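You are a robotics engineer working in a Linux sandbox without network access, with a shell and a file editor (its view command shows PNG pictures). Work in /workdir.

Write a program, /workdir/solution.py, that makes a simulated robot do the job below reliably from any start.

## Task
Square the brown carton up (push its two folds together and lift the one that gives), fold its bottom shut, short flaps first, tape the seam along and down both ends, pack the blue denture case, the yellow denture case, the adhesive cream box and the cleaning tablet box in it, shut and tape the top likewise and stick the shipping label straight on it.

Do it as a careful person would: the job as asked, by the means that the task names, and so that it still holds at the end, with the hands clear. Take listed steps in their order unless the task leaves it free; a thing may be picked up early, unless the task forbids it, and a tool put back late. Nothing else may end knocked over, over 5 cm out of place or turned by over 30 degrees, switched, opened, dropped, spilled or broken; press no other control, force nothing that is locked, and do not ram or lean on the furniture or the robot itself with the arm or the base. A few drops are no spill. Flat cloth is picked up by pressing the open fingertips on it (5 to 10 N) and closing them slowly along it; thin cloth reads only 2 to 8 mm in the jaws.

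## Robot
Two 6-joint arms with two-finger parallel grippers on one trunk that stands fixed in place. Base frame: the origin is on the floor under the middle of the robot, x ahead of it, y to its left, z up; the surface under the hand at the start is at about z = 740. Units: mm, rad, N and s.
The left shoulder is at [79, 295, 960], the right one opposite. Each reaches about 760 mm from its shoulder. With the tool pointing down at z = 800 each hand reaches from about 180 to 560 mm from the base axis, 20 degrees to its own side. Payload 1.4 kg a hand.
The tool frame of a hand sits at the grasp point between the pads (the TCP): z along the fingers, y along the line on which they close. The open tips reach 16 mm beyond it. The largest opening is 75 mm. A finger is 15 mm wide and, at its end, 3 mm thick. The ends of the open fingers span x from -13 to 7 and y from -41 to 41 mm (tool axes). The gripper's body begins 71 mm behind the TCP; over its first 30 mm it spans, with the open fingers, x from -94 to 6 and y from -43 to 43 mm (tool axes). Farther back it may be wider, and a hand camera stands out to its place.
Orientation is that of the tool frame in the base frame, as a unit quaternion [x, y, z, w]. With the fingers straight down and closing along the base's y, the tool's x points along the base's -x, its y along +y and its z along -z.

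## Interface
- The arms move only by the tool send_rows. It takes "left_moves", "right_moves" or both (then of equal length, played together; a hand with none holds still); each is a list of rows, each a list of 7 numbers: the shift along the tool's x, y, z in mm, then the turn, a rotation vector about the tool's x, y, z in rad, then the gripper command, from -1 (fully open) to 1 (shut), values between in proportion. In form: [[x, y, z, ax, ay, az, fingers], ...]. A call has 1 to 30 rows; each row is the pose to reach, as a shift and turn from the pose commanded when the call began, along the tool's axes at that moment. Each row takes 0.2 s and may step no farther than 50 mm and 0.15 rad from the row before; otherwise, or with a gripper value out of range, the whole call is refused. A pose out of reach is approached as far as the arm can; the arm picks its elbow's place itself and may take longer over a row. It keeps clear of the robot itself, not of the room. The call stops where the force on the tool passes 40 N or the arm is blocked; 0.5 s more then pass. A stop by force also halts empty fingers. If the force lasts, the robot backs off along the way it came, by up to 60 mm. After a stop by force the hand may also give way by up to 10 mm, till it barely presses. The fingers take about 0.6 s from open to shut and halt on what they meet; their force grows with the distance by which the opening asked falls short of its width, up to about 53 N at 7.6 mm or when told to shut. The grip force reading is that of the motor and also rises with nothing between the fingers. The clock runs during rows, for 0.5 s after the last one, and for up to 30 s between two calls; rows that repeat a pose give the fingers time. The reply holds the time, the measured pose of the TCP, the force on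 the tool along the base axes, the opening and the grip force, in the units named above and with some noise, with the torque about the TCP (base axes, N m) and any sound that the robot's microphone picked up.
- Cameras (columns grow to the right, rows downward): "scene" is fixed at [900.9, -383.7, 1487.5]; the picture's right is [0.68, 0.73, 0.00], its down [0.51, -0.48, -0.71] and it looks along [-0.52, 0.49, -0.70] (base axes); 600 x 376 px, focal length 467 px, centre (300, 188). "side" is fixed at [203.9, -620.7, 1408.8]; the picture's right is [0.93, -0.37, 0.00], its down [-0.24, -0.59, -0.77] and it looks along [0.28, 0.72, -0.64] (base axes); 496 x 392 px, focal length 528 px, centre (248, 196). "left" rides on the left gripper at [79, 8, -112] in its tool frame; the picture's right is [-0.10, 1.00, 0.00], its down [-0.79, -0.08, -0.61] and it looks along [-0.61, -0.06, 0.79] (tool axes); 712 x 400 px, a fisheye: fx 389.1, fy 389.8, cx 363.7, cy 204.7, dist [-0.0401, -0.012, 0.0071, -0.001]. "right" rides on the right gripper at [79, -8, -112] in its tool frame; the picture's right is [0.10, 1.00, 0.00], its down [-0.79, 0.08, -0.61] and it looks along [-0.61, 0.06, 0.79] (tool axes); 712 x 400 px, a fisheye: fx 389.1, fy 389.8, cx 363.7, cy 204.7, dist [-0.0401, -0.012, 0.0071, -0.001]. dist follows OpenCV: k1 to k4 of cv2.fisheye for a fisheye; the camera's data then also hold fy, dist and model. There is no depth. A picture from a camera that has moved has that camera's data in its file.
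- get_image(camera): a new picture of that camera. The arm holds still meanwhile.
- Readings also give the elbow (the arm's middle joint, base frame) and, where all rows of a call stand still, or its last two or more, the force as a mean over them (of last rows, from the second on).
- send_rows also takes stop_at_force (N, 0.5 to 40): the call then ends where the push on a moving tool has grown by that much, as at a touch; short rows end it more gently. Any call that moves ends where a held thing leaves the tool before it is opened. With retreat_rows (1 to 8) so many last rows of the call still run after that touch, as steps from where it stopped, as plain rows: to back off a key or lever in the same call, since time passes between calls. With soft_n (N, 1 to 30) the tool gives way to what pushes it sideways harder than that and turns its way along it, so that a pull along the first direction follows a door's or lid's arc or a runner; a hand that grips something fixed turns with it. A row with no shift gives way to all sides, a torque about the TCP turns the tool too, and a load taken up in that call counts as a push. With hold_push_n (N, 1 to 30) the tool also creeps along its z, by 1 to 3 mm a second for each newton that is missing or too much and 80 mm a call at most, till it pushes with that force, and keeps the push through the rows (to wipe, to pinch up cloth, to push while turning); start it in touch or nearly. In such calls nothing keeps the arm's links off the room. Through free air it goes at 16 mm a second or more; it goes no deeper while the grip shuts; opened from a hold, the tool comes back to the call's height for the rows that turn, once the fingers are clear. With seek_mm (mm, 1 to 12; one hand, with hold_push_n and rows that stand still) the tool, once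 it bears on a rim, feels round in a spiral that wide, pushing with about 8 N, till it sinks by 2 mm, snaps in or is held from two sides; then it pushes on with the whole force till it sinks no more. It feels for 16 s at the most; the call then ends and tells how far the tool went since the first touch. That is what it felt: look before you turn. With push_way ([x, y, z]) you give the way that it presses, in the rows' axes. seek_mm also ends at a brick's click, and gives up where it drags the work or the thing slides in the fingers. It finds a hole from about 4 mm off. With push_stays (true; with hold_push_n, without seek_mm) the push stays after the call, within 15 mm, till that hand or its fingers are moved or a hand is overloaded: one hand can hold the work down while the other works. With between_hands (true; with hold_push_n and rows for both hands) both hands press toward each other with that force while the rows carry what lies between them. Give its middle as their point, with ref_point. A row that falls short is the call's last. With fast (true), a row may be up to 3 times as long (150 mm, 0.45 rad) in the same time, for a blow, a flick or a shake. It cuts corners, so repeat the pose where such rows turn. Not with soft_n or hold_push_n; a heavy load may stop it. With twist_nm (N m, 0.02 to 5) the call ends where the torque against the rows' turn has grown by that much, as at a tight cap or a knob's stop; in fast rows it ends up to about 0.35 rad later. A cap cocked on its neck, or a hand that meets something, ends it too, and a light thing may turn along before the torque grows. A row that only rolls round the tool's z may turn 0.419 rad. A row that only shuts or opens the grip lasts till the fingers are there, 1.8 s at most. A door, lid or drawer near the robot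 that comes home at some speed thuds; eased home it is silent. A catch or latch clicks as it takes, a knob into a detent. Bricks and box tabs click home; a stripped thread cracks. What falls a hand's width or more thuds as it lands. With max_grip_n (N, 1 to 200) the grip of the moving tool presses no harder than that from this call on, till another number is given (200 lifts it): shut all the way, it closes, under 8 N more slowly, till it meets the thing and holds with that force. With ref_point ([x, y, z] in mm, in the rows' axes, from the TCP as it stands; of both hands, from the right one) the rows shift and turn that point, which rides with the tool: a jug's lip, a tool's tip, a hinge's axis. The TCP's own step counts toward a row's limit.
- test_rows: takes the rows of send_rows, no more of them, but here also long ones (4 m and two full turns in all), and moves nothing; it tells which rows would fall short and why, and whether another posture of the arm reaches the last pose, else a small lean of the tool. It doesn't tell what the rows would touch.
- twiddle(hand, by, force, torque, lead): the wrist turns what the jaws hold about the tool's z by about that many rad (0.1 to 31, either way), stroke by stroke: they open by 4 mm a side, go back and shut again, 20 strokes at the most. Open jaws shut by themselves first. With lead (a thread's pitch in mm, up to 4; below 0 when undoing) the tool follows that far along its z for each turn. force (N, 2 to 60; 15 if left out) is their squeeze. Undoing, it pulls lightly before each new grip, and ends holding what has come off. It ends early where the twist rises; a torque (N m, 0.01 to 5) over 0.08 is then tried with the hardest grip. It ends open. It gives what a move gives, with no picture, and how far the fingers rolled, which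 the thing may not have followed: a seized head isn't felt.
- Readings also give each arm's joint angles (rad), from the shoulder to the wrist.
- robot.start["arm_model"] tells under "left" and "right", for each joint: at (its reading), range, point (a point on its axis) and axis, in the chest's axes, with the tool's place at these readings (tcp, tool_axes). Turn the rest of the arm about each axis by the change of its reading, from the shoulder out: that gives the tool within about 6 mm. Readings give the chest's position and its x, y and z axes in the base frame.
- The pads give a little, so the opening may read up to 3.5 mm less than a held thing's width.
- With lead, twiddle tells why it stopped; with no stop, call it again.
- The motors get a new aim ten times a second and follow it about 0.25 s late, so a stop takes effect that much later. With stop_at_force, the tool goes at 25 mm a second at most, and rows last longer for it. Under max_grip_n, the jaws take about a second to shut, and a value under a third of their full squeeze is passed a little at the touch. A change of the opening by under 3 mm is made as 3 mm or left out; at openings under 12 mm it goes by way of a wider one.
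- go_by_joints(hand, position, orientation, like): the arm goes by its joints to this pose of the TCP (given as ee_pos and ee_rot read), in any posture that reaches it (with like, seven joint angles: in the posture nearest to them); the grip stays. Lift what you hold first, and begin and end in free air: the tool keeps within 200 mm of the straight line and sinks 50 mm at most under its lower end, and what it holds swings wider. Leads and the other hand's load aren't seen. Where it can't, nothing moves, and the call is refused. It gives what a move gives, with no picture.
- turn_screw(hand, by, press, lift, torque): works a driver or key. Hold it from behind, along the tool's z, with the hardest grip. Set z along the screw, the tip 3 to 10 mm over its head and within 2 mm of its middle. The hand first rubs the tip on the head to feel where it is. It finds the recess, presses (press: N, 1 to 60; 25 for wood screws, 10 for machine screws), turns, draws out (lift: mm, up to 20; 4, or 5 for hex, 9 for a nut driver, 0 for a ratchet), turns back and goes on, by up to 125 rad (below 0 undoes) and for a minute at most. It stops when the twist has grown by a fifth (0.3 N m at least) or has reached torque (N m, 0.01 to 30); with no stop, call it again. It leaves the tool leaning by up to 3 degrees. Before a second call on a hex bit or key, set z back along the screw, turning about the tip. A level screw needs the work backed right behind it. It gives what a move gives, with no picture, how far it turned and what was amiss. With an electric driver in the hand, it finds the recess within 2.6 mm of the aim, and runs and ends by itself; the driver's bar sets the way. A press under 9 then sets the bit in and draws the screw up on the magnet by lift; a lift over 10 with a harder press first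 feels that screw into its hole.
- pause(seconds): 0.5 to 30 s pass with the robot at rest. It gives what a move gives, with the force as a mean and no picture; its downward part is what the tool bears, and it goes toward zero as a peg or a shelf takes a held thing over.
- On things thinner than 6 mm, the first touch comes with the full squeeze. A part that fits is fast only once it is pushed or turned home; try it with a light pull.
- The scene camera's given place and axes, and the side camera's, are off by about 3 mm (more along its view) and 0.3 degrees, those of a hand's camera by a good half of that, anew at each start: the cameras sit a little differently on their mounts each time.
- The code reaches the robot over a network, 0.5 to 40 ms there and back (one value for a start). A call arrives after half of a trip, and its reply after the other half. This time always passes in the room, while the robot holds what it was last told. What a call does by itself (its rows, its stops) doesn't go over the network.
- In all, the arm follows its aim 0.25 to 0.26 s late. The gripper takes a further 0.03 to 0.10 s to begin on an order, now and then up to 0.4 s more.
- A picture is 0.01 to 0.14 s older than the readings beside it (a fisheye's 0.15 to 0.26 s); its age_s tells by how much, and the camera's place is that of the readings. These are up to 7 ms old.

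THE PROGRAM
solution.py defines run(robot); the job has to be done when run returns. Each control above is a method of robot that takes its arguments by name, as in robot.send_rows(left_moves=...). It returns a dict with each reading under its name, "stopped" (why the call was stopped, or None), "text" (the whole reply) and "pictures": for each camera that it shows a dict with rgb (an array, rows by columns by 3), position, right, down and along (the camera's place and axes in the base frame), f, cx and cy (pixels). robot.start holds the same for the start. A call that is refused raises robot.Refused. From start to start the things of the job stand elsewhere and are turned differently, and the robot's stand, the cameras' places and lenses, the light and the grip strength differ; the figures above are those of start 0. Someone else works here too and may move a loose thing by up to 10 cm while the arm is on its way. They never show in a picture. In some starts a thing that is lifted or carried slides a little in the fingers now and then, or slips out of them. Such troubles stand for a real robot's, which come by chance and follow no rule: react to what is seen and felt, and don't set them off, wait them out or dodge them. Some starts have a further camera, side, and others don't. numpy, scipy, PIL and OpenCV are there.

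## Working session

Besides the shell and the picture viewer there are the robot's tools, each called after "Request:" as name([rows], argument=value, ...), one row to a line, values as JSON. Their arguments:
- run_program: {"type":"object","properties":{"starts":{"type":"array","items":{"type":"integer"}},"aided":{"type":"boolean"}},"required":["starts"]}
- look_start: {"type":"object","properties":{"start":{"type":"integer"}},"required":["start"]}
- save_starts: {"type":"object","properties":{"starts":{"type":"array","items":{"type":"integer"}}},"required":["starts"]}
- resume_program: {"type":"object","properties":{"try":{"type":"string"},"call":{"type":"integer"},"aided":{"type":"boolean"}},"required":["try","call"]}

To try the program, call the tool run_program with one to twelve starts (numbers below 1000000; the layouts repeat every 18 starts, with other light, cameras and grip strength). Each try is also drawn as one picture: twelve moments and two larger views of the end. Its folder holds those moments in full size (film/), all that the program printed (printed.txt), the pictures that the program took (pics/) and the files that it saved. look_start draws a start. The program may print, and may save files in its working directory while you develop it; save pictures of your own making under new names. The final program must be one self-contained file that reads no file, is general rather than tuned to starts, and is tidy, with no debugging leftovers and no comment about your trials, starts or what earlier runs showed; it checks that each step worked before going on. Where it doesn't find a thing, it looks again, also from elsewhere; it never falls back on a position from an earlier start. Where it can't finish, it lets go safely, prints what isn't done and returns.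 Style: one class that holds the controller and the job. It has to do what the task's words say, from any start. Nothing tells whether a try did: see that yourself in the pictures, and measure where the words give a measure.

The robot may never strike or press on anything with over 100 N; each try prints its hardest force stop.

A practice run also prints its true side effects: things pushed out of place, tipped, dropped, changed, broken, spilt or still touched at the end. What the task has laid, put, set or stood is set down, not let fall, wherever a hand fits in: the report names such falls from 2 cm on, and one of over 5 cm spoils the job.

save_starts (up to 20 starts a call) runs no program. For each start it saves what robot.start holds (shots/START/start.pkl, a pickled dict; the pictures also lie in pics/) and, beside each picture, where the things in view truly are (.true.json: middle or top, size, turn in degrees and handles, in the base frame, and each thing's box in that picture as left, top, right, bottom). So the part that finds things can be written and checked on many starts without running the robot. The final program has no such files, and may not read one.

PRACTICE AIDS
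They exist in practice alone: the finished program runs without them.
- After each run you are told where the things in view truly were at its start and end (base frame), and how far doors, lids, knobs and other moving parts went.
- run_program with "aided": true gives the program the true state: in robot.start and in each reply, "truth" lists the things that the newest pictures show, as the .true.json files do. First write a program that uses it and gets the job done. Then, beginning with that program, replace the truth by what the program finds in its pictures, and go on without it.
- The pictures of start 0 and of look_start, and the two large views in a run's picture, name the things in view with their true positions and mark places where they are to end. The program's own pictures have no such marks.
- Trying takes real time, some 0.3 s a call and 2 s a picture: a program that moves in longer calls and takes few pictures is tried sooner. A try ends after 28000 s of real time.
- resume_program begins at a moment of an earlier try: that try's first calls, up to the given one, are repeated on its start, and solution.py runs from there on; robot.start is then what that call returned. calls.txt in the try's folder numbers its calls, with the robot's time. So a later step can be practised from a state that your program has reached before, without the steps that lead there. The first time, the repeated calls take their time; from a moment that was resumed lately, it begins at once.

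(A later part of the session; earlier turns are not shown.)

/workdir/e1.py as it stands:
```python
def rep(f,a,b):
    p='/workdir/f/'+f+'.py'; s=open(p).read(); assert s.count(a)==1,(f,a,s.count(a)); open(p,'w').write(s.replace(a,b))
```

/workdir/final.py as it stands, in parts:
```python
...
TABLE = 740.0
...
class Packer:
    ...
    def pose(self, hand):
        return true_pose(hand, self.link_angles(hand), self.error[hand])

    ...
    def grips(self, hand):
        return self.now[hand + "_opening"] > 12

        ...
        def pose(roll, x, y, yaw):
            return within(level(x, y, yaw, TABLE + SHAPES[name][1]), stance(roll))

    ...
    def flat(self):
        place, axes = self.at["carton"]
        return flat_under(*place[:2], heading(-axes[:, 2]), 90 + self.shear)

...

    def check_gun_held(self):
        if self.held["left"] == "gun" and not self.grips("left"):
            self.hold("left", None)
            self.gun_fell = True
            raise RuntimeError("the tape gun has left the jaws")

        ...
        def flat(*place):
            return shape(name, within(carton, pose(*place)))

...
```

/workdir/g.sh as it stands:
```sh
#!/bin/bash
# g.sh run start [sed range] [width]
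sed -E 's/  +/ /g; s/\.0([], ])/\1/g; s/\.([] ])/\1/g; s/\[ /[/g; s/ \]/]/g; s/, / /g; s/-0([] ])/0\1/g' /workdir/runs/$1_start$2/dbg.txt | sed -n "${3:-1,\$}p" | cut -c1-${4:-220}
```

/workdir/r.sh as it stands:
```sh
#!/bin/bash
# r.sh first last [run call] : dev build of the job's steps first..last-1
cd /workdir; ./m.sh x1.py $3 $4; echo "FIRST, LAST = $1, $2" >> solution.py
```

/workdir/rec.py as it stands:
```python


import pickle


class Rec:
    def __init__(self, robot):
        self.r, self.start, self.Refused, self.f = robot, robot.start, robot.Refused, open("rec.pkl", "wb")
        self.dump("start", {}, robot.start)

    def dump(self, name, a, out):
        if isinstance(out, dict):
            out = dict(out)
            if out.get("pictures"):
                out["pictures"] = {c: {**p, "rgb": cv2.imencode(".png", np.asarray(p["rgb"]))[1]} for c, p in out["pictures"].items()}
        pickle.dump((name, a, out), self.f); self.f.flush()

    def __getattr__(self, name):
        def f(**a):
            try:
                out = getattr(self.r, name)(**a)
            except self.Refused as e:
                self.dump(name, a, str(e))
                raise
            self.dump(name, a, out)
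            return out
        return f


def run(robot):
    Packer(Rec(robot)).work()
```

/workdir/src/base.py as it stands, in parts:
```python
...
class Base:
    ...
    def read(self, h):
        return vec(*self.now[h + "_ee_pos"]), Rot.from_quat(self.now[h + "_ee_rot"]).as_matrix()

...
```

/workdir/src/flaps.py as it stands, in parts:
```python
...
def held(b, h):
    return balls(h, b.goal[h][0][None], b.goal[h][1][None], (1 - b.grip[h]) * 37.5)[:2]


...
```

```bash
cd /workdir; ./g.sh 110 381 | grep -n "STAGE\|held\|TEXT\|gun" | tail -30; python3 t_rec.py 110_start381 876 935 | cut -c1-200; cat runs/110_start381/printed.txt; sed -n 1,260p f/20_arm.py
```

```text
182:STAGE 585 831s the carton doesn't get to its place
196:STAGE 629 889s cleaning tablet box
198:STAGE 629 889s the carton doesn't get to its place
214:STAGE 678 962s cleaning tablet box
224:STAGE 707 1010s adhesive cream box
226:STAGE 707 1010s the carton doesn't get to its place
240:STAGE 751 1083s the long flaps don't stay folded
241:STAGE 751 1083s the short flaps don't stay folded
244:STAGE 751 1083s the carton doesn't get to its place
255:STAGE 796 1157s long flaps
279:STAGE 852 1220s hold
286:STAGE 874 1239s take gun
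287: seen 878 gun q94
288:883 at gun |l [-44 -17 -24] e [0 -1 -1] 1 F [0 0 0]
289:TEXT 890 stopped in row 1 (left hand): the held thing left the tool; the commanded pose is now the measured one
290: seen 903 gun q93
291: seen 907 gun q94
292:912 at gun |l [-45 -19 -25] e [-1 -2 -2] 0 F [0 0 0]
293:STAGE 921 1308s tape
294: held 929 2.1 q54 -0.1 true x -1.4 roller 0.0
309: held 961 -1.5 q55 0 true x -1.4 roller 0.0
312:TEXT 964 heard: snap
335:TEXT 1029 heard: snap rip
336:TEXT 1032 heard: snap
340:STAGE 1055 1440s label
363:STAGE 1145 1536s return gun
364: seen 1148 gun q93
365:1153 at gun |l [-65 -16 -16] e [-1 0 1] 0 F [1 0 1]
366: seen 1178 gun q94
367:STAGE 1178 1579s END
876 1248.8 send_ {'left_': 19} ('l', [314.5, 432.6, 831.8], [-0.7, -1.7, 1.5], 55.0, 0.1) 
877 1249.8 pause {'secon': 0.5} 
878 image left
879 1250.6 send_ {'left_': 1} ('l', [314.8, 431.3, 831.0], [-0.4, 1.3, 1.6], 55.0, 0.0) 
880 1251.3 send_ {'left_': 1} ('l', [317.6, 430.8, 820.5], [-0.4, -0.2, 0.6], 55.0, 0.2) 
881 1252.0 send_ {'left_': 1} ('l', [317.0, 430.1, 805.8], [0.4, 2.1, 1.4], 55.0, 0.1) 
882 1252.7 send_ {'left_': 1} ('l', [317.2, 430.1, 792.8], [-0.5, 0.3, 2.8], 55.0, 0.3) 
883 1254.6 send_ {'left_': 7} ('l', [317.1, 429.5, 761.8], [-1.4, -0.7, 2.2], 55.0, 0.0) 
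884 1258.3 send_ {'left_': 5, 'max_g': 7} ('l', [317.4, 430.0, 761.9], [0.1, -0.7, 1.4], 22.1, 6.6) 
885 1259.9 send_ {'left_': 5, 'max_g': 14} ('l', [317.6, 430.5, 761.9], [0.1, 0.5, 2.1], 22.1, 17.3) 
886 1261.4 send_ {'left_': 5, 'max_g': 25} ('l', [317.6, 430.4, 761.9], [0.3, 0.2, 1.4], 21.8, 23.4) 
887 1262.9 send_ {'left_': 5, 'max_g': 38} ('l', [317.6, 430.4, 761.9], [1.3, 1.8, 1.7], 21.8, 35.6) 
888 1264.4 send_ {'left_': 5, 'max_g': 200} ('l', [317.6, 430.4, 761.9], [1.0, 1.0, 1.2], 21.8, 59.3) 
889 1265.1 send_ {'left_': 1} ('l', [315.9, 427.2, 778.5], [1.1, 0.6, -7.4], 21.8, 60.0) 
890 1266.7 send_ {'left_': 1} ('l', [325.9, 434.1, 805.0], [0.4, -0.2, 0.1], 0.0, 46.0) stopped in row 1 (left hand): 
891 1267.5 go_by {'hand': 'left'} 
892 1268.2 go_by {'hand': 'right'} 
893 1268.9 send_ {'left_': 1} ('l', [327.1, 431.6, 805.0], [0.2, -0.2, 1.3], 0.0, 46.6) 
894 1269.6 send_ {'left_': 1} ('l', [323.5, 430.7, 816.6], [-0.5, 0.1, -1.9], 0.0, 45.6) 
895 1270.3 send_ {'left_': 1} ('l', [318.3, 431.1, 833.7], [-2.3, -2.5, -2.2], 0.0, 45.9) 
896 1271.0 send_ {'left_': 1} ('l', [307.9, 434.1, 830.6], [-1.3, -1.2, 0.1], 0.0, 45.8) 
897 1275.4 send_ {'left_': 19} ('l', [291.1, 408.3, 887.4], [-1.3, 0.0, -1.5], 74.6, 0.2) 
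898 1279.5 send_ {'left_': 18} ('l', [285.6, 445.5, 961.8], [-2.0, -0.6, -2.4], 74.6, 0.0) 
899 1280.5 pause {'secon': 0.5} 
900 image left
901 image right
902 image scene
903 image side
904 1285.5 send_ {'left_': 21} ('l', [304.4, 412.6, 877.9], [0.5, 0.2, 1.0], 54.7, 0.1) 
905 1290.1 send_ {'left_': 20} ('l', [320.4, 437.5, 832.8], [-0.4, 0.5, 0.1], 54.7, 0.1) 
906 1291.1 pause {'secon': 0.5} 
907 image left
908 1291.9 send_ {'left_': 1} ('l', [320.0, 438.3, 832.7], [-0.9, -0.7, 1.0], 54.7, 0.0) 
909 1292.6 send_ {'left_': 1} ('l', [319.4, 438.1, 819.7], [0.5, 0.1, 1.9], 54.7, 0.0) 
910 1293.3 send_ {'left_': 1} ('l', [319.8, 438.5, 806.4], [0.6, -0.8, 0.5], 54.7, 0.1) 
911 1294.0 send_ {'left_': 1} ('l', [319.5, 439.1, 793.4], [1.2, 0.1, 2.6], 54.7, 0.1) 
912 1295.9 send_ {'left_': 7} ('l', [316.3, 437.3, 760.6], [0.2, 0.5, 3.2], 54.7, 0.1) 
913 1299.5 send_ {'left_': 5, 'max_g': 7} ('l', [316.8, 437.8, 760.6], [-1.5, -1.3, 3.2], 25.9, 7.2) 
914 1301.0 send_ {'left_': 5, 'max_g': 14} ('l', [316.8, 437.6, 760.6], [-1.5, -1.0, 3.1], 25.9, 16.8) 
915 1302.5 send_ {'left_': 5, 'max_g': 25} ('l', [317.4, 438.5, 761.2], [-0.1, -1.4, 2.9], 22.1, 23.4) 
916 1304.0 send_ {'left_': 5, 'max_g': 38} ('l', [317.5, 438.4, 761.3], [-0.3, 0.9, 3.4], 21.8, 35.4) 
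917 1305.5 send_ {'left_': 5, 'max_g': 200} ('l', [317.4, 438.6, 761.3], [-0.2, -0.1, 1.8], 21.8, 59.6) 
918 1306.2 send_ {'left_': 1} ('l', [314.6, 435.1, 776.5], [-0.7, -0.6, -7.1], 21.8, 59.7) 
919 1307.1 send_ {'left_': 1} ('l', [318.9, 438.6, 798.8], [0.1, -1.5, -6.4], 21.8, 59.8) 
920 1307.8 send_ {'left_': 1} ('l', [321.2, 438.2, 815.4], [0.7, 0.0, -6.6], 21.8, 59.2) 
921 1308.5 send_ {'left_': 1} ('l', [321.0, 436.8, 833.8], [-1.6, -0.5, -7.3], 21.8, 59.6) 
922 1315.9 send_ {'left_': 19} ('l', [385.9, 235.6, 999.5], [2.4, 0.5, -4.0], 21.8, 59.9) 
923 1320.2 send_ {'left_': 19} ('l', [291.0, -32.5, 1064.4], [0.6, -0.3, 0.2], 21.8, 59.5) 
924 1321.2 send_ {'left_': 2, 'right': 2} ('l', [287.0, -32.7, 1058.3], [1.0, 0.0, -2.0], 21.8, 59.8) ('r', [409.2, 70.4, 862.5], [-2.4, 0.9, 8.4], 13.7, 0.0) 
925 1322.2 pause {'secon': 0.5} 
926 image left
927 image right
928 image scene
929 image side
930 1323.4 send_ {'left_': 1} ('l', [285.9, -31.2, 1056.3], [-0.4, 1.5, -6.8], 21.8, 59.5) 
931 1324.1 send_ {'left_': 1} ('l', [292.5, -29.7, 1042.7], [0.3, -0.8, -0.3], 21.8, 59.7) 
932 1324.8 send_ {'left_': 1} ('l', [295.7, -25.1, 1013.7], [-0.8, -1.8, -0.6], 21.8, 59.5) 
933 1325.5 send_ {'left_': 1} ('l', [299.7, -24.4, 995.9], [-0.6, -0.4, -1.4], 21.8, 60.0) 
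934 1326.2 send_ {'left_': 1} ('l', [308.3, -19.8, 993.1], [-3.8, 1.7, -2.8], 21.8, 59.6) 
935 1327.2 send_ {'left_': 2} ('l', [310.8, -18.4, 993.8], [-6.8, -2.1, -3.8], 21.8, 60.0) 


class Packer:
    """The controller of both arms, and the job."""

    def __init__(self, robot):
        self.robot, self.now = robot, robot.start
        self.home = {hand: self.angles(hand) for hand in HANDS}
        # How the arms and cameras are off from what they read.
        self.error = {hand: arm_error(hand, self.home[hand]) for hand in HANDS}
        self.mount = {hand: within(inverse(chain(hand, self.home[hand])[0]), camera_pose(self.now["pictures"][hand]))
                      for hand in HANDS}
        self.offset = {camera: np.zeros(3) for camera in self.now["pictures"] if camera not in HANDS}
        if NOSIDE: self.offset.pop("side", 0)  #DEV
        self.grey = {}
        # Each hand's last command, and the true pose that it aims at.
        self.sent = {hand: self.reading(hand) for hand in HANDS}
        self.goal = {hand: self.pose(hand) for hand in HANDS}
        self.opening = {hand: min(self.now[hand + "_opening"], 75) for hand in HANDS}
        # What leads the command past the goal: corrections, the joints' friction, a push, and a force across that.
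        self.bias = {hand: np.zeros(6) for hand in HANDS}
        self.drag = {hand: np.zeros(6) for hand in HANDS}
        self.push = {hand: (np.zeros(3), TIP) for hand in HANDS}
        self.rub = {hand: np.zeros(3) for hand in HANDS}
        self.held, self.seat, self.carried, self.weight = {}, {}, {}, {}
        # The things' poses and boxes; what is in and on the carton, its flaps' angles, and how far it is out of square.
        self.at, self.things = {}, {}
        self.load, self.upper, self.lower, self.shear = {}, np.zeros(4), np.zeros(4), -88
        self.maybe = []  # how else the carton may lie, if the last move failed
        self.bench = self.carton_home = self.station = level(420, 110, 0)
        self.gun_home, self.gun_fell, self.troubled, self.higher, self.heard = None, False, False, 1, ""
        for hand in HANDS:
            self.hold(hand, None)

    # The arms

    def call(self, name, **arguments):
        self.now = {**self.now, **getattr(self.robot, name)(**arguments)}
        self.heard += "".join(line for line in self.now["text"].splitlines() if line.startswith("heard"))
        self.noted(name, arguments)  #DEV

    def reading(self, hand):
        return vec(*self.now[hand + "_ee_pos"]), Rotation.from_quat(self.now[hand + "_ee_rot"]).as_matrix()

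    def angles(self, hand):
        return deg(np.delete(self.now[hand + "_joint angles"], 2))

    def lag(self, hand):
        return solve(hand, self.sent[hand])[0] - self.angles(hand)

    def link_angles(self, hand):
        """The motors' angles, less what the gears give under the load."""
        lag = self.lag(hand)
        return self.angles(hand) - 0.04 * lag - vec(0.12, 0, 0, 0, 0, 0) * np.tanh(10 * lag)

    def pose(self, hand):
        return true_pose(hand, self.link_angles(hand), self.error[hand])

    def point(self, hand, spot=TIP):
        return within(self.pose(hand), (spot, EYE))[0]

    def behind(self, hand):
        return size(self.pose(hand)[0] - self.goal[hand][0])

    def torque(self, hand, q, load):
        return apply(jacobian(hand, q, load[1])[..., :3], load[0])

    def resume(self, hand):
        """Makes the pose where the hand stands its command again."""
        place, axes = self.sent[hand] = self.reading(hand)
        orientation = Rotation.from_matrix(axes).as_quat()
        with contextlib.suppress(self.robot.Refused):
            self.call("go_by_joints", hand=hand, position=place.tolist(), orientation=orientation.tolist())
        self.goal[hand], self.bias[hand] = self.pose(hand), np.zeros(6)

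    def command(self, hand, path):
        """The joint angles to ask for, led past the path by as much as friction and loads hold the arm back."""
        q, drags = motor_angles(hand, joined(self.goal[hand], path), self.error[hand])[0], []
        for change in np.diff(q, axis=0):
            self.drag[hand] = np.clip(self.drag[hand] + change / 0.2, -1, 1)
            drags.append(self.drag[hand])
        loads = self.weight[hand], (self.push[hand][0] + self.rub[hand], self.push[hand][1])
        torque = sum(self.torque(hand, q, load) for load in loads)
        lead = self.bias[hand] + (torque + 0.75 * friction(q, torque) * (drags[:1] + drags)) / STIFFNESS
        lead += times(np.linspace(1, 0, len(q)) ** 2, solve(hand, self.sent[hand])[0] - q[0] - lead[0])
        self.goal[hand] = row(path, -1)
        return np.clip(q + lead, JOINT_LOW + 0.3, JOINT_HIGH - 0.3)

    def send(self, paths, **options):
        """Plays the paths' rows; tells whether nothing stopped them."""
        commands = {hand: self.command(hand, path) for hand, path in paths.items()}
        counts = np.max([strides(chain(hand, q)[0], 45, 8) for hand, q in commands.items()], 0).astype(int) + 1
        marks = np.concatenate([k + np.arange(1, n + 1) / n for k, n in enumerate(counts)])
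        for part in np.array_split(marks, -(-len(marks) // 30)):
            moves = {}
            for hand, q in commands.items():
                path = chain(hand, vec(*(np.interp(part, np.arange(len(q)), joint) for joint in q.T)))[0]
                place, axes = within(inverse(self.sent[hand]), path)
                fingers = np.full(len(part), 1 - self.opening[hand] / 37.5)
                moves[hand + "_moves"] = np.c_[place, rad(spun(axes)), fingers].tolist()
                self.sent[hand] = row(path, -1)
            self.call("send_rows", **moves, **options)
            if self.now["stopped"] or "out of reach" in self.now["text"]:
                let_go = "left the tool" in self.now["text"]
                for hand in HANDS if self.now["stopped"] else paths:
                    self.resume(hand)
                self.check_gun_held()
                reached = sum(size(rows(path)[0] - self.goal[hand][0]) for hand, path in paths.items()).argmin()
                rest = {hand: row(path, slice(reached, None)) for hand, path in paths.items()}
                return let_go and self.send(rest, **options)
        return True

    def spaced(self, paths, step):
        """The paths from the hands' goals on, with equal numbers of rows at most one step apart."""
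        count = max(len(rows(path)[0]) for path in paths.values())
        ways = {hand: joined(self.goal[hand], row(path, np.minimum(np.arange(count), len(rows(path)[0]) - 1)))
                for hand, path in paths.items()}
        steps = np.max([strides(way, step, min(step / 2.5, 7)) for way in ways.values()], 0).astype(int) + 1
        leg, share = np.repeat(np.arange(count), steps), np.concatenate([np.arange(1, n + 1) / n for n in steps])
        return {hand: between(row(way, leg), row(way, leg + 1), share) for hand, way in ways.items()}

    def move(self, step=15, **paths):
        return self.send(self.spaced(paths, step))

    def correct(self, hand):
        """Leads the arm on by what it still lacks of its goal; while it pushes, only by a force across the push."""
        q, (force, spot) = self.link_angles(hand), self.push[hand]
        lack = motor_angles(hand, self.goal[hand], self.error[hand])[0] - q
        if force.any():
            motion, plane = jacobian(hand, q, spot)[:, :3], np.linalg.svd(force[None])[2][1:]
            motion = motion @ plane.T
            compliance = motion.T @ (motion / STIFFNESS[:, None])
            rub = plane @ self.rub[hand] + 0.7 * np.linalg.solve(compliance, lack @ motion)
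            self.rub[hand] = rub @ plane / max(1, size(rub) / 12)
        else:
            torque = STIFFNESS * (self.bias[hand] + 0.8 * lack)
            self.bias[hand] = torque / max(1, *np.abs(torque / MOST_TORQUE)) / STIFFNESS

    def settle(self, *hands, rounds=2):
        for _ in range(rounds):
            for hand in hands:
                self.correct(hand)
            self.send({hand: self.goal[hand] for hand in hands})

    def follow(self, step=8, **paths):
        """Goes along the paths row by row, and corrects the arms after each. It ends where one is held back."""
        paths = self.spaced(paths, step)
        for k in range(len(next(iter(paths.values()))[0])):
            if not self.send({hand: row(path, k) for hand, path in paths.items()}) or max(map(self.behind, paths)) > 25:
                say("BLOCKED", self.calls, *map(self.behind, paths))  #DEV
                if getattr(self, "strict", 0) and "truth" in self.now and type(self.robot).__name__ != "Fake": self.show("", "lr"); self.peek(); raise SystemError("blocked")  #DEV
                return False
            for hand in paths:
                self.correct(hand)
        return True

    def press(self, hand, force, spot=TIP):
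        self.push[hand], self.rub[hand] = (np.array(force, float), spot), self.rub[hand] * np.any(force)

    def relax(self, *hands):
        for hand in hands:
            self.push[hand], self.rub[hand], self.bias[hand] = (np.zeros(3), TIP), np.zeros(3), np.zeros(6)

    def give_way(self, hand, most):
        """Takes the command back to the hand, if something holds that back by more than the most."""
        if self.behind(hand) > most:
            say("GIVEWAY", self.calls, self.behind(hand))  #DEV
            self.move(**{hand: self.pose(hand)})

    def jaws(self, hand, opening, **options):
        self.opening[hand] = opening
        self.send({hand: row(self.goal[hand], [0] * 5)}, **options)
        return self.now[hand + "_opening"]

    def hold(self, hand, name, seat=(np.zeros(3), EYE)):
        """Notes what the hand carries, and how that sits in it."""
        self.held[hand], self.seat[hand], self.things[name] = name, seat, []
        self.carried[hand] = np.c_[spheres_at(seat, BULKS[name])]
        self.weight[hand] = GUN_WEIGHT * (name == "gun") * EZ, within(seat, (18 * EX, EYE))[0]

    def grips(self, hand):
        return self.now[hand + "_opening"] > 12

    def holding(self, hand, path):
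        """The tool's path that takes what it carries along that path."""
        return within(path, inverse(self.seat[hand]))

    def lay(self, hand, pose):
        """Sets what the hand carries down on the table."""
        name, grip = self.held[hand], self.holding(hand, pose)
        way = shifted(grip, vec(*way_out(name, pose), vec(70, 62, 4)))
        self.travel(hand, row(way, 0))
        self.follow(15, **{hand: row(way, [1, 2])})
        self.hold(hand, None)
        self.relax(hand)
        self.move(1, **{hand: grip})
        self.jaws(hand, min(self.now[hand + "_opening"] + 34, 75), max_grip_n=200)
        self.move(**{hand: withdrawn(grip, 70)})
        self.put(name, pose)

    # Keeping clear

    def spheres(self, hand, path, opening=0, laden=True):
        """Spheres that cover the arm and its load along a path, the fingertips first, and its margin to the limits."""
        path = rows(path)
        q, margin = motor_angles(hand, path, self.error[hand])
        finger = FINGER + (0, opening / 2, 0, 0)
        fingers = np.stack([finger, finger * (1, -1, 1, 1)], 1).reshape(-1, 4)
        tool = np.vstack([fingers, PALM] + [self.carried[hand]] * laden)
        _, axes, (shoulder, elbow, fourth, wrist) = chain(hand, q + self.error[hand][:6])
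        forearm = -230 * (axes @ turn(EY, -q[..., 3]))[..., 2]
        arm = [(wrist - 62 * axes[..., 0], 42), ((wrist + fourth) / 2 - 45 * axes[..., 0], 30),
               (elbow, 67), (0.4 * shoulder + 0.6 * elbow, 38)]
        arm += [(fourth + share * forearm, 43) for share in np.linspace(0, 1, 5)]
        links = np.stack([centre for centre, _ in arm], -2) + self.error[hand][6:9]
        centres = np.concatenate([path[0][..., None, :] + tool[:, :3] @ back(path[1]), links], -2)
        return centres, np.r_[tool[:, 3], [radius for _, radius in arm]], margin

    def standing(self, hand):
        return self.spheres(hand, self.goal[hand], self.opening[hand])

    def room(self, *without):
        return TRUNK + [box for name, boxes in self.things.items() if name not in without for box in boxes]

    def put(self, name, pose):
        self.at[name], self.things[name] = pose, [within(pose, box) for box in HULLS[name]]

    def put_carton(self, pose, upper=None):
        """Notes where the carton is, and how the flaps at the end that its z points to stand."""
        self.upper = self.upper if upper is None else vec(*upper)
        below = 48 + 70 * cos(self.lower.min())
        half = vec(97 + 70 * abs(sin(self.shear)), 3 + 70 * cos(self.shear), 24 + below / 2)
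        bulk = within(pose, (vec(0, 0, 24 - below / 2), EYE, half))
        self.at["carton"], self.things["carton"] = pose, [bulk, *panels(pose, self.shear, self.upper)[1::3]]

    def gaps(self, spheres, boxes, arms=(), table=TABLE):
        """For each pose, the least distance from the limits, the table, the boxes and other arms."""
        return least(2.5 * spheres[2] - 5, (spheres[0][..., 2] - spheres[1]).min(-1) - table,
                     *(box_gap(spheres, box).min(-1) for box in boxes), *(sphere_gap(spheres, arm) - 6 for arm in arms))

    def slant_gaps(self, spheres, *boxes):
        """The same for boxes that the fingertips touch: near the tips, a small distance counts for more."""
        share = np.clip(size(spheres[0] - spheres[0][..., :4, :].mean(-2, keepdims=True)) / 150, 0.05, 1)
        return least(*((box_gap(spheres, box) / share)[..., TIP_SPHERES:].min(-1) for box in boxes))

    def plan_pair(self, arm, *bounds):
        """For each hand, the parameters at which arm gives it the best score, with its spheres clear of the other's."""
        ways, others = {}, []
        for hand in HANDS * 2:
            def score(*way):
                spheres, own = arm(hand, *way)
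                return own + least(30, *(sphere_gap(spheres, other).min(-1) for other in others)) - 30

            ways[hand], _ = search(score, *bounds, crowd=64)
            others = [arm(hand, *ways[hand][:, None, None])[0]]
            say("pair", hand, ways[hand], search.best)  #DEV
        return ways

    def travel(self, hand, pose, opening=None, tries=2):
        """Goes through free air, along a curve of the joints that keeps clear of everything."""
```

```bash
cd /workdir; python3 - <<'E'
exec(open('/workdir/e1.py').read())
rep('60_gun','''    def check_gun_held(self):
        if self.held["left"] == "gun" and not self.grips("left"):
''','''    def check_gun_held(self):
        """Notes a fall from a height. Lost just over the table, the gun lies as it did and is simply taken again."""
        if self.held["left"] == "gun" and not self.grips("left") and self.pose("left")[0][2] > TABLE + 105:
''')
E
./final.sh; export OMP_NUM_THREADS=1; (python3 replay.py final.py runs/110_start381; python3 replay.py final.py runs/110_start382) > /tmp/ra.txt 2>&1 &
cd /workdir; (python3 replay.py final.py runs/110_start384; python3 replay.py final.py runs/110_start379) > /tmp/rb.txt 2>&1; wait; cat /tmp/ra.txt /tmp/rb.txt; cat f/85_job.py
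```

```text
  2300  14346 118721 final.py
unused __init__
never loaded __init__
rest 2021 {'_arm', '_slant'}
rest 2035 {'_arm'}
rest 2050 {'_tilt'}
longest [119, 119, 120, 120, 120, 120, 120, 120, 120, 120] 0 0
110_start381 same 1178 calls, worst 0 left 0
110_start382 same 1156 calls, worst 0 left 0
110_start384 same 1127 calls, worst 0 left 0
110_start379 same 1123 calls, worst 0 left 0

    # The job

    def let_go(self):
        """Puts back what the hands carry, and draws them off what they touch."""
        self.relax(*HANDS)
        for hand in sorted(HANDS, key=lambda hand: not self.held[hand]):
            with contextlib.suppress(RuntimeError, self.robot.Refused):
                self.give_way(hand, 25)
                if self.held[hand] and self.grips(hand):
                    self.lay(hand, self.at[self.held[hand]])
                self.hold(hand, None)
                self.jaws(hand, max(self.opening[hand], 25), max_grip_n=200)
                if clearance(self.standing(hand), self.room()) < 20:
                    self.move(**{hand: shifted(withdrawn(self.goal[hand], vec(30, 70)), times(vec(4, 25), EZ))})

    def achieve(self, step):
        """Does a step of the job, after a trouble anew from what is seen. Gives the first trouble if it fails."""
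        troubles = []
        while len(troubles) < 4:
            try:
                if any(self.held.values()):
                    raise RuntimeError("a hand isn't free")
                if self.troubled and "carton" in self.at:
                    self.spot_carton(self.look())  # before an arm moves, as flaps may have sprung up
                    self.spot("gun", self.seek("carton"))
                self.troubled = False
                return step()
            except Exception as trouble:
                if type(trouble) is not RuntimeError: import traceback; say("CRASH", traceback.format_exc())  #DEV
                self.stage("TROUBLE " + str(trouble)); self.peek()  #DEV
                troubles.append(trouble)
                self.troubled = True
                self.let_go()
        return troubles[0]

    def work(self):
        steps = {
            "finding the things": self.get_bearings,
            "squaring the carton": self.square_up,
            "laying the tape gun ready": self.ready_gun,
            "standing the carton on end": self.stand_up,
            "nothing": lambda: None,  #DEV
            "shutting and taping its bottom": self.close_end,
            "turning it over": self.turn_over,
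            "packing it": self.pack,
            "shutting and taping its top": self.close_end,
            "sticking the label on": self.stick_label,
        }
        steps = dict(list(steps.items())[FIRST:LAST])  #DEV
        for k, step in enumerate(steps.values()):
            if trouble := self.achieve(step):
                print(f"Not done, as {trouble}:", ", ".join(list(steps)[k:]))
                self.stage("FAILED " + str(trouble))  #DEV
                break
        if LAST < 11: return self.stage("END")  #DEV
        if self.gun_home and (trouble := self.achieve(self.return_gun)):
            print(f"Not done, as {trouble}: putting the tape gun back")
        self.stage("END")  #DEV
```

```bash
cd /workdir; ./r.sh 0 11; cp solution.py src/dev_114.py; ./final.sh > /dev/null; cp final.py src/final_114.py; cp -r f src/f_114; cat final.py rec.py > solution.py; python3 -c "import ast;ast.parse(open('solution.py').read())"; df -h /workdir | tail -1
```

```text
/dev/vda        252G   15G   67G  19% /
```

Request:
run_program(starts=[396,397,398,399,400,401,402,403,404,405,406,407], aided=false)

```text
start 396: the program ran to its end; ended at 1532 s after 1091 calls; force stops 0; side effects: none; picture: runs/114_start396/film.png
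truly, at the start (base frame, mm): blue denture case middle [627.0, 193.0, 758.0], turned 95.0 degrees; brown carton inside top [423.0, 157.0, 813.0], turned -91.0 degrees; yellow denture case middle [643.0, 62.0, 758.0], turned -94.0 degrees; adhesive cream box middle [455.0, -222.0, 752.0], turned 178.0 degrees; cleaning tablet box middle [374.0, -121.0, 757.0], turned -22.0 degrees; shipping label middle [571.0, -196.0, 815.0], turned -91.0 degrees; brown carton left bottom flap middle [386.0, 183.0, 748.0], turned to 0.0 degrees (shut 90.0, open 0.0); brown carton front bottom flap middle [381.0, 158.0, 742.0], turned to 0.0 degrees (shut 90.0, open 0.0); brown carton back bottom flap middle [378.0, 19.0, 751.0], turned to 0.0 degrees (shut 90.0, open 0.0); brown carton left wall middle [466.0, 181.0, 748.0], turned to 2.0 degrees (shut 90.0, open 0.0); brown carton back wall middle [462.0, 16.0, 751.0], turned to 178.0 degrees (shut 90.0, open 0.0); brown carton right wall middle [461.0, -9.0, 744.0], turned to 2.0 degrees (shut 90.0, open 0.0); brown carton left top flap middle [546.0, 179.0, 748.0], turned to 0.0 degrees (shut 90.0, open 0.0); brown carton front top flap middle [549.0, 154.0, 742.0], turned to 0.0 degrees (shut 90.0, open 0.0); brown carton back top flap middle [545.0, 14.0, 751.0], turned to 0.0 degrees (shut 90.0, open 0.0); brown carton right top flap middle [541.0, -11.0, 744.0], turned to -0.0 degrees (shut 90.0, open 0.0)
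truly, at the end (base frame, mm): brown carton middle [388.0, 114.0, 790.0], turned 26.0 degrees; shipping label middle [416.0, 46.0, 840.0], turned -64.0 degrees; brown carton front top flap middle [403.0, 81.0, 838.0], turned to 90.2 degrees (shut 90.0, open 0.0); brown carton left top flap middle [364.0, 23.0, 834.0], turned to 89.9 degrees (shut 90.0, open 0.0); red tape gun middle [517.0, 370.0, 769.0], turned 3.0 degrees; brown carton right top flap middle [475.0, 75.0, 834.0], turned to 89.9 degrees (shut 90.0, open 0.0); brown carton back top flap middle [436.0, 17.0, 838.0], turned to 89.9 degrees (shut 90.0, open 0.0); brown carton left wall middle [332.0, 7.0, 790.0], turned to 89.5 degrees (shut 90.0, open 0.0); brown carton right wall middle [507.0, 91.0, 790.0], turned to 89.5 degrees (shut 90.0, open 0.0); brown carton back wall middle [451.0, -16.0, 790.0], turned to 90.5 degrees (shut 90.0, open 0.0); door lever middle [118.0, 522.0, 1021.0], turned to -0.0 degrees (shut 0.0, open 40.0)
truly, parts that move: brown carton left bottom flap turns from 90 (shut) to 0 (open) degrees: 0 at the start, 0 to 124.3 on the way, 89.7 at the end; brown carton front bottom flap turns from 90 (shut) to 0 (open) degrees: 0 at the start, -40.7 to 90.3 on the way, 90.1 at the end; brown carton back bottom flap turns from 90 (shut) to 0 (open) degrees: 0 at the start, -40.2 to 89.8 on the way, 89.8 at the end; brown carton left wall turns from 90 (shut) to 0 (open) degrees: 2 at the start, 2 to 135 on the way, 89.5 at the end; brown carton back wall turns from 90 (shut) to 0 (open) degrees: 178 at the start, 45 to 178 on the way, 90.5 at the end; brown carton right wall turns from 90 (shut) to 0 (open) degrees: 2 at the start, 2 to 135 on the way, 89.5 at the end; brown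 carton left top flap turns from 90 (shut) to 0 (open) degrees: 0 at the start, 0 to 126.2 on the way, 89.9 at the end; brown carton front top flap turns from 90 (shut) to 0 (open) degrees: 0 at the start, -39.7 to 90.3 on the way, 90.2 at the end

start 397: the program ran to its end; ended at 1542 s after 1125 calls; force stops 0; side effects: none; picture: runs/114_start397/film.png
truly, at the start (base frame, mm): blue denture case middle [654.0, 243.0, 758.0], turned -100.0 degrees; brown carton inside top [388.0, 163.0, 813.0], turned -74.0 degrees; yellow denture case middle [638.0, 110.0, 758.0], turned -86.0 degrees; adhesive cream box middle [358.0, -191.0, 752.0], turned -176.0 degrees; cleaning tablet box middle [685.0, -70.0, 757.0], turned 149.0 degrees; shipping label middle [636.0, -207.0, 815.0], turned -104.0 degrees; brown carton left bottom flap middle [344.0, 177.0, 748.0], turned to 0.0 degrees (shut 90.0, open 0.0); brown carton front bottom flap middle [348.0, 152.0, 742.0], turned to 0.0 degrees (shut 90.0, open 0.0); brown carton left wall middle [421.0, 199.0, 748.0], turned to 2.0 degrees (shut 90.0, open 0.0); brown carton left top flap middle [498.0, 220.0, 748.0], turned to 0.0 degrees (shut 90.0, open 0.0); brown carton front top flap middle [509.0, 197.0, 742.0], turned to 0.0 degrees (shut 90.0, open 0.0); brown carton back bottom flap middle [385.0, 17.0, 751.0], turned to 0.0 degrees (shut 90.0, open 0.0); brown carton back wall middle [466.0, 40.0, 751.0], turned to 178.0 degrees (shut 90.0, open 0.0); brown carton right bottom flap middle [396.0, -6.0, 744.0], turned to -0.0 degrees (shut 90.0, open 0.0); brown carton right wall middle [473.0, 15.0, 744.0], turned to 2.0 degrees (shut 90.0, open 0.0); brown carton back top flap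 middle [547.0, 63.0, 751.0], turned to 0.0 degrees (shut 90.0, open 0.0)
truly, at the end (base frame, mm): brown carton middle [391.0, 99.0, 790.0], turned 27.0 degrees; shipping label middle [423.0, 32.0, 840.0], turned -63.0 degrees; brown carton front top flap middle [407.0, 67.0, 838.0], turned to 90.2 degrees (shut 90.0, open 0.0); brown carton right top flap middle [478.0, 62.0, 834.0], turned to 89.9 degrees (shut 90.0, open 0.0); brown carton right wall middle [510.0, 78.0, 790.0], turned to 89.7 degrees (shut 90.0, open 0.0); brown carton back top flap middle [440.0, 2.0, 838.0], turned to 90.2 degrees (shut 90.0, open 0.0); brown carton left top flap middle [369.0, 7.0, 834.0], turned to 89.9 degrees (shut 90.0, open 0.0); red tape gun middle [544.0, 381.0, 769.0], turned -2.0 degrees; brown carton back wall middle [456.0, -30.0, 790.0], turned to 90.3 degrees (shut 90.0, open 0.0); brown carton left wall middle [337.0, -9.0, 790.0], turned to 89.7 degrees (shut 90.0, open 0.0); door lever middle [138.0, 553.0, 1021.0], turned to -0.0 degrees (shut 0.0, open 40.0); carton leaflet middle [806.0, 189.0, 873.0], turned -95.0 degrees
truly, parts that move: brown carton left bottom flap turns from 90 (shut) to 0 (open) degrees: 0 at the start, 0 to 120.6 on the way, 89.7 at the end; brown carton front bottom flap turns from 90 (shut) to 0 (open) degrees: 0 at the start, -41 to 90.3 on the way, 90 at the end; brown carton left wall turns from 90 (shut) to 0 (open) degrees: 2 at the start, 2 to 135 on the way, 89.7 at the end; brown carton left top flap turns from 90 (shut) to 0 (open) degrees: 0 at the start, -0.1 to 120.4 on the way, 89.9 at the end; brown carton front top flap turns from 90 (shut) to 0 (open) degrees: 0 at the start, -40.6 to 90.3 on the way, 90.2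 at the end; brown carton back bottom flap turns from 90 (shut) to 0 (open) degrees: 0 at the start, -39.8 to 90 on the way, 90 at the end; brown carton back wall turns from 90 (shut) to 0 (open) degrees: 178 at the start, 45 to 178 on the way, 90.3 at the end; brown carton right bottom flap turns from 90 (shut) to 0 (open) degrees: -0 at the start, -0 to 126.5 on the way, 89.7 at the end

start 398: the program ran to its end; ended at 1376 s after 1005 calls; force stops 0; side effects: none; picture: runs/114_start398/film.png
truly, at the start (base frame, mm): blue denture case middle [592.0, 206.0, 758.0], turned -112.0 degrees; brown carton inside top [325.0, 122.0, 813.0], turned -102.0 degrees; yellow denture case middle [577.0, 57.0, 758.0], turned -8.0 degrees; adhesive cream box middle [374.0, -207.0, 752.0], turned 148.0 degrees; cleaning tablet box middle [511.0, -46.0, 757.0], turned -92.0 degrees; shipping label middle [535.0, -207.0, 815.0], turned -126.0 degrees; brown carton left wall middle [371.0, 138.0, 748.0], turned to 2.0 degrees (shut 90.0, open 0.0); brown carton left bottom flap middle [293.0, 154.0, 748.0], turned to 0.0 degrees (shut 90.0, open 0.0); brown carton front bottom flap middle [284.0, 130.0, 742.0], turned to 0.0 degrees (shut 90.0, open 0.0); brown carton left top flap middle [449.0, 122.0, 748.0], turned to 0.0 degrees (shut 90.0, open 0.0); brown carton front top flap middle [448.0, 96.0, 742.0], turned to 0.0 degrees (shut 90.0, open 0.0); brown carton back wall middle [337.0, -24.0, 751.0], turned to 178.0 degrees (shut 90.0, open 0.0); brown carton back bottom flap middle [255.0, -7.0, 751.0], turned to 0.0 degrees (shut 90.0, open 0.0); brown carton back top flap middle [419.0, -41.0, 751.0], turned to 0.0 degrees (shut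 90.0, open 0.0); brown carton right wall middle [332.0, -48.0, 744.0], turned to 2.0 degrees (shut 90.0, open 0.0); red tape gun middle [461.0, 373.0, 769.0], turned 3.0 degrees
truly, at the end (base frame, mm): brown carton middle [367.0, 116.0, 790.0], turned 27.0 degrees; shipping label middle [408.0, 53.0, 840.0], turned -64.0 degrees; brown carton front top flap middle [383.0, 84.0, 838.0], turned to 90.2 degrees (shut 90.0, open 0.0); brown carton right top flap middle [455.0, 80.0, 834.0], turned to 89.8 degrees (shut 90.0, open 0.0); brown carton right wall middle [487.0, 96.0, 790.0], turned to 89.2 degrees (shut 90.0, open 0.0); brown carton back top flap middle [418.0, 20.0, 838.0], turned to 90.0 degrees (shut 90.0, open 0.0); brown carton left top flap middle [346.0, 25.0, 834.0], turned to 89.8 degrees (shut 90.0, open 0.0); red tape gun middle [459.0, 373.0, 769.0], turned 2.0 degrees; brown carton left wall middle [314.0, 8.0, 790.0], turned to 89.2 degrees (shut 90.0, open 0.0); brown carton back wall middle [434.0, -11.0, 790.0], turned to 90.8 degrees (shut 90.0, open 0.0); door lever middle [77.0, 525.0, 1021.0], turned to -0.0 degrees (shut 0.0, open 40.0); carton leaflet middle [751.0, 124.0, 873.0], turned -94.0 degrees
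truly, parts that move: brown carton left wall turns from 90 (shut) to 0 (open) degrees: 2 at the start, 2 to 135 on the way, 89.2 at the end; brown carton left bottom flap turns from 90 (shut) to 0 (open) degrees: 0 at the start, 0 to 127.6 on the way, 89.7 at the end; brown carton front bottom flap turns from 90 (shut) to 0 (open) degrees: 0 at the start, -41.5 to 90.3 on the way, 90.1 at the end; brown carton left top flap turns from 90 (shut) to 0 (open) degrees: 0 at the start, 0 to 127.5 on the way, 89.8 at the end; brown carton front top flap turns from 90 (shut) to 0 (open) degrees: 0 at the start, -41.7 to 90.3 on the way, 90.2 at the end; brown carton back wall turns from 90 (shut) to 0 (open) degrees: 178 at the start, 45 to 178 on the way, 90.8 at the end; brown carton back bottom flap turns from 90 (shut) to 0 (open) degrees: 0 at the start, -40.8 to 89.8 on the way, 89.8 at the end; brown carton back top flap turns from 90 (shut) to 0 (open) degrees: 0 at the start, -39.2 to 90 on the way, 90 at the end

start 399: the program ran to its end; ended at 1485 s after 1078 calls; force stops 0; side effects: none; picture: runs/114_start399/film.png
truly, at the start (base frame, mm): blue denture case middle [545.0, 272.0, 758.0], turned -75.0 degrees; brown carton inside top [306.0, 206.0, 813.0], turned -76.0 degrees; yellow denture case middle [557.0, 115.0, 758.0], turned -71.0 degrees; adhesive cream box middle [379.0, -65.0, 752.0], turned 47.0 degrees; cleaning tablet box middle [660.0, -66.0, 757.0], turned 113.0 degrees; shipping label middle [522.0, -109.0, 815.0], turned -85.0 degrees; brown carton left wall middle [340.0, 241.0, 748.0], turned to 2.0 degrees (shut 90.0, open 0.0); brown carton left top flap middle [418.0, 260.0, 748.0], turned to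 0.0 degrees (shut 90.0, open 0.0); brown carton front top flap middle [428.0, 237.0, 742.0], turned to 0.0 degrees (shut 90.0, open 0.0); brown carton left bottom flap middle [263.0, 221.0, 748.0], turned to 0.0 degrees (shut 90.0, open 0.0); brown carton front bottom flap middle [265.0, 196.0, 742.0], turned to 0.0 degrees (shut 90.0, open 0.0); red tape gun middle [420.0, 433.0, 769.0], turned 4.0 degrees; brown carton back wall middle [381.0, 81.0, 751.0], turned to 178.0 degrees (shut 90.0, open 0.0); brown carton back top flap middle [462.0, 101.0, 751.0], turned to 0.0 degrees (shut 90.0, open 0.0); brown carton right top flap middle [464.0, 76.0, 744.0], turned to -0.0 degrees (shut 90.0, open 0.0); brown carton right wall middle [387.0, 56.0, 744.0], turned to 2.0 degrees (shut 90.0, open 0.0)
truly, at the end (base frame, mm): brown carton middle [368.0, 101.0, 790.0], turned 26.0 degrees; shipping label middle [401.0, 38.0, 840.0], turned -64.0 degrees; red tape gun middle [416.0, 432.0, 769.0], turned 4.0 degrees; brown carton front top flap middle [383.0, 69.0, 838.0], turned to 90.3 degrees (shut 90.0, open 0.0); brown carton right top flap middle [455.0, 63.0, 834.0], turned to 90.0 degrees (shut 90.0, open 0.0); brown carton right wall middle [487.0, 79.0, 790.0], turned to 89.7 degrees (shut 90.0, open 0.0); brown carton left top flap middle [345.0, 9.0, 834.0], turned to 90.0 degrees (shut 90.0, open 0.0); brown carton back top flap middle [416.0, 4.0, 838.0], turned to 90.2 degrees (shut 90.0, open 0.0); brown carton left wall middle [313.0, -7.0, 790.0], turned to 89.7 degrees (shut 90.0, open 0.0); brown carton back wall middle [432.0, -28.0, 790.0], turned to 90.3 degrees (shut 90.0, open 0.0); door lever middle [-7.0, 556.0, 1021.0], turned to -0.0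 degrees (shut 0.0, open 40.0); carton leaflet middle [718.0, 265.0, 873.0], turned -82.0 degrees
truly, parts that move: brown carton left wall turns from 90 (shut) to 0 (open) degrees: 2 at the start, 2 to 135 on the way, 89.7 at the end; brown carton left top flap turns from 90 (shut) to 0 (open) degrees: 0 at the start, -0.1 to 122.7 on the way, 90 at the end; brown carton front top flap turns from 90 (shut) to 0 (open) degrees: 0 at the start, -40.3 to 90.3 on the way, 90.3 at the end; brown carton left bottom flap turns from 90 (shut) to 0 (open) degrees: 0 at the start, 0 to 126.8 on the way, 89.7 at the end; brown carton front bottom flap turns from 90 (shut) to 0 (open) degrees: 0 at the start, -41.5 to 90.3 on the way, 90.1 at the end; brown carton back wall turns from 90 (shut) to 0 (open) degrees: 178 at the start, 45 to 178 on the way, 90.3 at the end; brown carton back top flap turns from 90 (shut) to 0 (open) degrees: 0 at the start, -40.2 to 90.3 on the way, 90.2 at the end; brown carton right top flap turns from 90 (shut) to 0 (open) degrees: -0 at the start, -0 to 121.5 on the way, 90 at the end

start 400: the program ran to its end; ended at 1603 s after 1145 calls; force stops 0; side effects: none; picture: runs/114_start400/film.png
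truly, at the start (base frame, mm): blue denture case middle [664.0, 164.0, 758.0], turned -92.0 degrees; brown carton inside top [444.0, 134.0, 813.0], turned -96.0 degrees; yellow denture case middle [639.0, -38.0, 758.0], turned 8.0 degrees; adhesive cream box middle [388.0, -142.0, 752.0], turned 152.0 degrees; cleaning tablet box middle [672.0, -154.0, 757.0], turned 167.0 degrees; shipping label middle [536.0, -253.0, 815.0], turned -99.0 degrees; brown carton left bottom flap middle [409.0, 163.0, 748.0], turned to 0.0 degrees (shut 90.0, open 0.0); brown carton front bottom flap middle [403.0, 138.0, 742.0], turned to 0.0 degrees (shut 90.0, open 0.0); brown carton left wall middle [489.0, 155.0, 748.0], turned to 2.0 degrees (shut 90.0, open 0.0); brown carton back bottom flap middle [389.0, -1.0, 751.0], turned to 0.0 degrees (shut 90.0, open 0.0); brown carton left top flap middle [568.0, 147.0, 748.0], turned to 0.0 degrees (shut 90.0, open 0.0); brown carton right bottom flap middle [391.0, -27.0, 744.0], turned to -0.0 degrees (shut 90.0, open 0.0); brown carton front top flap middle [570.0, 122.0, 742.0], turned to 0.0 degrees (shut 90.0, open 0.0); brown carton back wall middle [473.0, -9.0, 751.0], turned to 178.0 degrees (shut 90.0, open 0.0); red tape gun middle [564.0, 311.0, 769.0], turned -3.0 degrees; brown carton right wall middle [470.0, -35.0, 744.0], turned to 2.0 degrees (shut 90.0, open 0.0)
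truly, at the end (base frame, mm): brown carton middle [418.0, 87.0, 790.0], turned 19.0 degrees; shipping label middle [441.0, 17.0, 840.0], turned -71.0 degrees; brown carton front top flap middle [430.0, 53.0, 838.0], turned to 90.2 degrees (shut 90.0, open 0.0); brown carton left top flap middle [384.0, -1.0, 834.0], turned to 89.9 degrees (shut 90.0, open 0.0); brown carton back top flap middle [454.0, -15.0, 838.0], turned to 90.2 degrees (shut 90.0, open 0.0); brown carton right top flap middle [500.0, 39.0, 834.0], turned to 89.9 degrees (shut 90.0, open 0.0); red tape gun middle [560.0, 313.0, 769.0], turned -3.0 degrees; brown carton left wall middle [351.0, -13.0, 790.0], turned to 89.8 degrees (shut 90.0, open 0.0); brown carton right wall middle [533.0, 51.0, 790.0], turned to 89.8 degrees (shut 90.0, open 0.0); brown carton back wall middle [466.0, -49.0, 790.0], turned to 90.2 degrees (shut 90.0, open 0.0); door lever middle [161.0, 495.0, 1021.0], turned to -0.0 degrees (shut 0.0, open 40.0); carton leaflet middle [833.0, 108.0, 873.0], turned -91.0 degrees
truly, parts that move: brown carton left bottom flap turns from 90 (shut) to 0 (open) degrees: 0 at the start, 0 to 119 on the way, 89.7 at the end; brown carton front bottom flap turns from 90 (shut) to 0 (open) degrees: 0 at the start, -40.7 to 90.3 on the way, 90 at the end; brown carton left wall turns from 90 (shut) to 0 (open) degrees: 2 at the start, 2 to 135 on the way, 89.8 at the end; brown carton back bottom flap turns from 90 (shut) to 0 (open) degrees: 0 at the start, -40.4 to 90 on the way, 90 at the end; brown carton left top flap turns from 90 (shut) to 0 (open) degrees: 0 at the start, 0 to 124.6 on the way, 89.9 at the end; brown carton right bottom flap turns from 90 (shut) to 0 (open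) degrees: -0 at the start, -0 to 130.3 on the way, 89.7 at the end; brown carton front top flap turns from 90 (shut) to 0 (open) degrees: 0 at the start, -40.1 to 90.3 on the way, 90.2 at the end; brown carton back wall turns from 90 (shut) to 0 (open) degrees: 178 at the start, 45 to 178 on the way, 90.2 at the end

start 401: the program ran to its end; ended at 1438 s after 1060 calls; force stops 0; side effects: none; picture: runs/114_start401/film.png
truly, at the start (base frame, mm): blue denture case middle [568.0, 219.0, 758.0], turned -82.0 degrees; brown carton inside top [348.0, 178.0, 813.0], turned -86.0 degrees; yellow denture case middle [569.0, 84.0, 758.0], turned 11.0 degrees; adhesive cream box middle [366.0, -171.0, 752.0], turned 144.0 degrees; cleaning tablet box middle [573.0, -31.0, 757.0], turned -102.0 degrees; shipping label middle [530.0, -160.0, 815.0], turned -86.0 degrees; brown carton left bottom flap middle [308.0, 200.0, 748.0], turned to 0.0 degrees (shut 90.0, open 0.0); brown carton front bottom flap middle [306.0, 175.0, 742.0], turned to 0.0 degrees (shut 90.0, open 0.0); brown carton left wall middle [388.0, 206.0, 748.0], turned to 2.0 degrees (shut 90.0, open 0.0); brown carton back bottom flap middle [316.0, 35.0, 751.0], turned to 0.0 degrees (shut 90.0, open 0.0); brown carton back wall middle [400.0, 41.0, 751.0], turned to 178.0 degrees (shut 90.0, open 0.0); brown carton right bottom flap middle [322.0, 10.0, 744.0], turned to -0.0 degrees (shut 90.0, open 0.0); brown carton left top flap middle [468.0, 211.0, 748.0], turned to 0.0 degrees (shut 90.0, open 0.0); brown carton front top flap middle [474.0, 187.0, 742.0], turned to 0.0 degrees (shut 90.0, open 0.0); brown carton right wall middle [402.0, 16.0, 744.0], turned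 to 2.0 degrees (shut 90.0, open 0.0); brown carton back top flap middle [484.0, 47.0, 751.0], turned to 0.0 degrees (shut 90.0, open 0.0)
truly, at the end (base frame, mm): brown carton middle [369.0, 108.0, 790.0], turned 27.0 degrees; shipping label middle [401.0, 45.0, 840.0], turned -64.0 degrees; brown carton front top flap middle [385.0, 76.0, 838.0], turned to 90.3 degrees (shut 90.0, open 0.0); red tape gun middle [416.0, 398.0, 769.0], turned 10.0 degrees; brown carton right top flap middle [457.0, 71.0, 834.0], turned to 90.0 degrees (shut 90.0, open 0.0); brown carton left top flap middle [347.0, 17.0, 834.0], turned to 90.0 degrees (shut 90.0, open 0.0); brown carton right wall middle [489.0, 87.0, 790.0], turned to 89.1 degrees (shut 90.0, open 0.0); brown carton back top flap middle [419.0, 12.0, 838.0], turned to 90.2 degrees (shut 90.0, open 0.0); brown carton left wall middle [316.0, 1.0, 790.0], turned to 89.1 degrees (shut 90.0, open 0.0); brown carton back wall middle [435.0, -20.0, 790.0], turned to 90.9 degrees (shut 90.0, open 0.0); door lever middle [9.0, 511.0, 1021.0], turned to -0.0 degrees (shut 0.0, open 40.0); carton leaflet middle [718.0, 204.0, 873.0], turned -86.0 degrees
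truly, parts that move: brown carton left bottom flap turns from 90 (shut) to 0 (open) degrees: 0 at the start, 0 to 122.4 on the way, 89.7 at the end; brown carton front bottom flap turns from 90 (shut) to 0 (open) degrees: 0 at the start, -41.3 to 90.3 on the way, 90 at the end; brown carton left wall turns from 90 (shut) to 0 (open) degrees: 2 at the start, 2 to 135 on the way, 89.1 at the end; brown carton back bottom flap turns from 90 (shut) to 0 (open) degrees: 0 at the start, -39.9 to 90.3 on the way, 90 at the end; brown carton back wall turns from 90 (shut) to 0 (open) degrees: 178 at the start, 45 to 178 on the way, 90.9 at the end; brown carton right bottom flap turns from 90 (shut) to 0 (open) degrees: -0 at the start, -0 to 125.9 on the way, 89.7 at the end; brown carton left top flap turns from 90 (shut) to 0 (open) degrees: 0 at the start, 0 to 119.1 on the way, 90 at the end; brown carton front top flap turns from 90 (shut) to 0 (open) degrees: 0 at the start, -40.4 to 90.3 on the way, 90.3 at the end

start 402: the program ran to its end; ended at 1523 s after 1068 calls; force stops 0; side effects: none; picture: runs/114_start402/film.png
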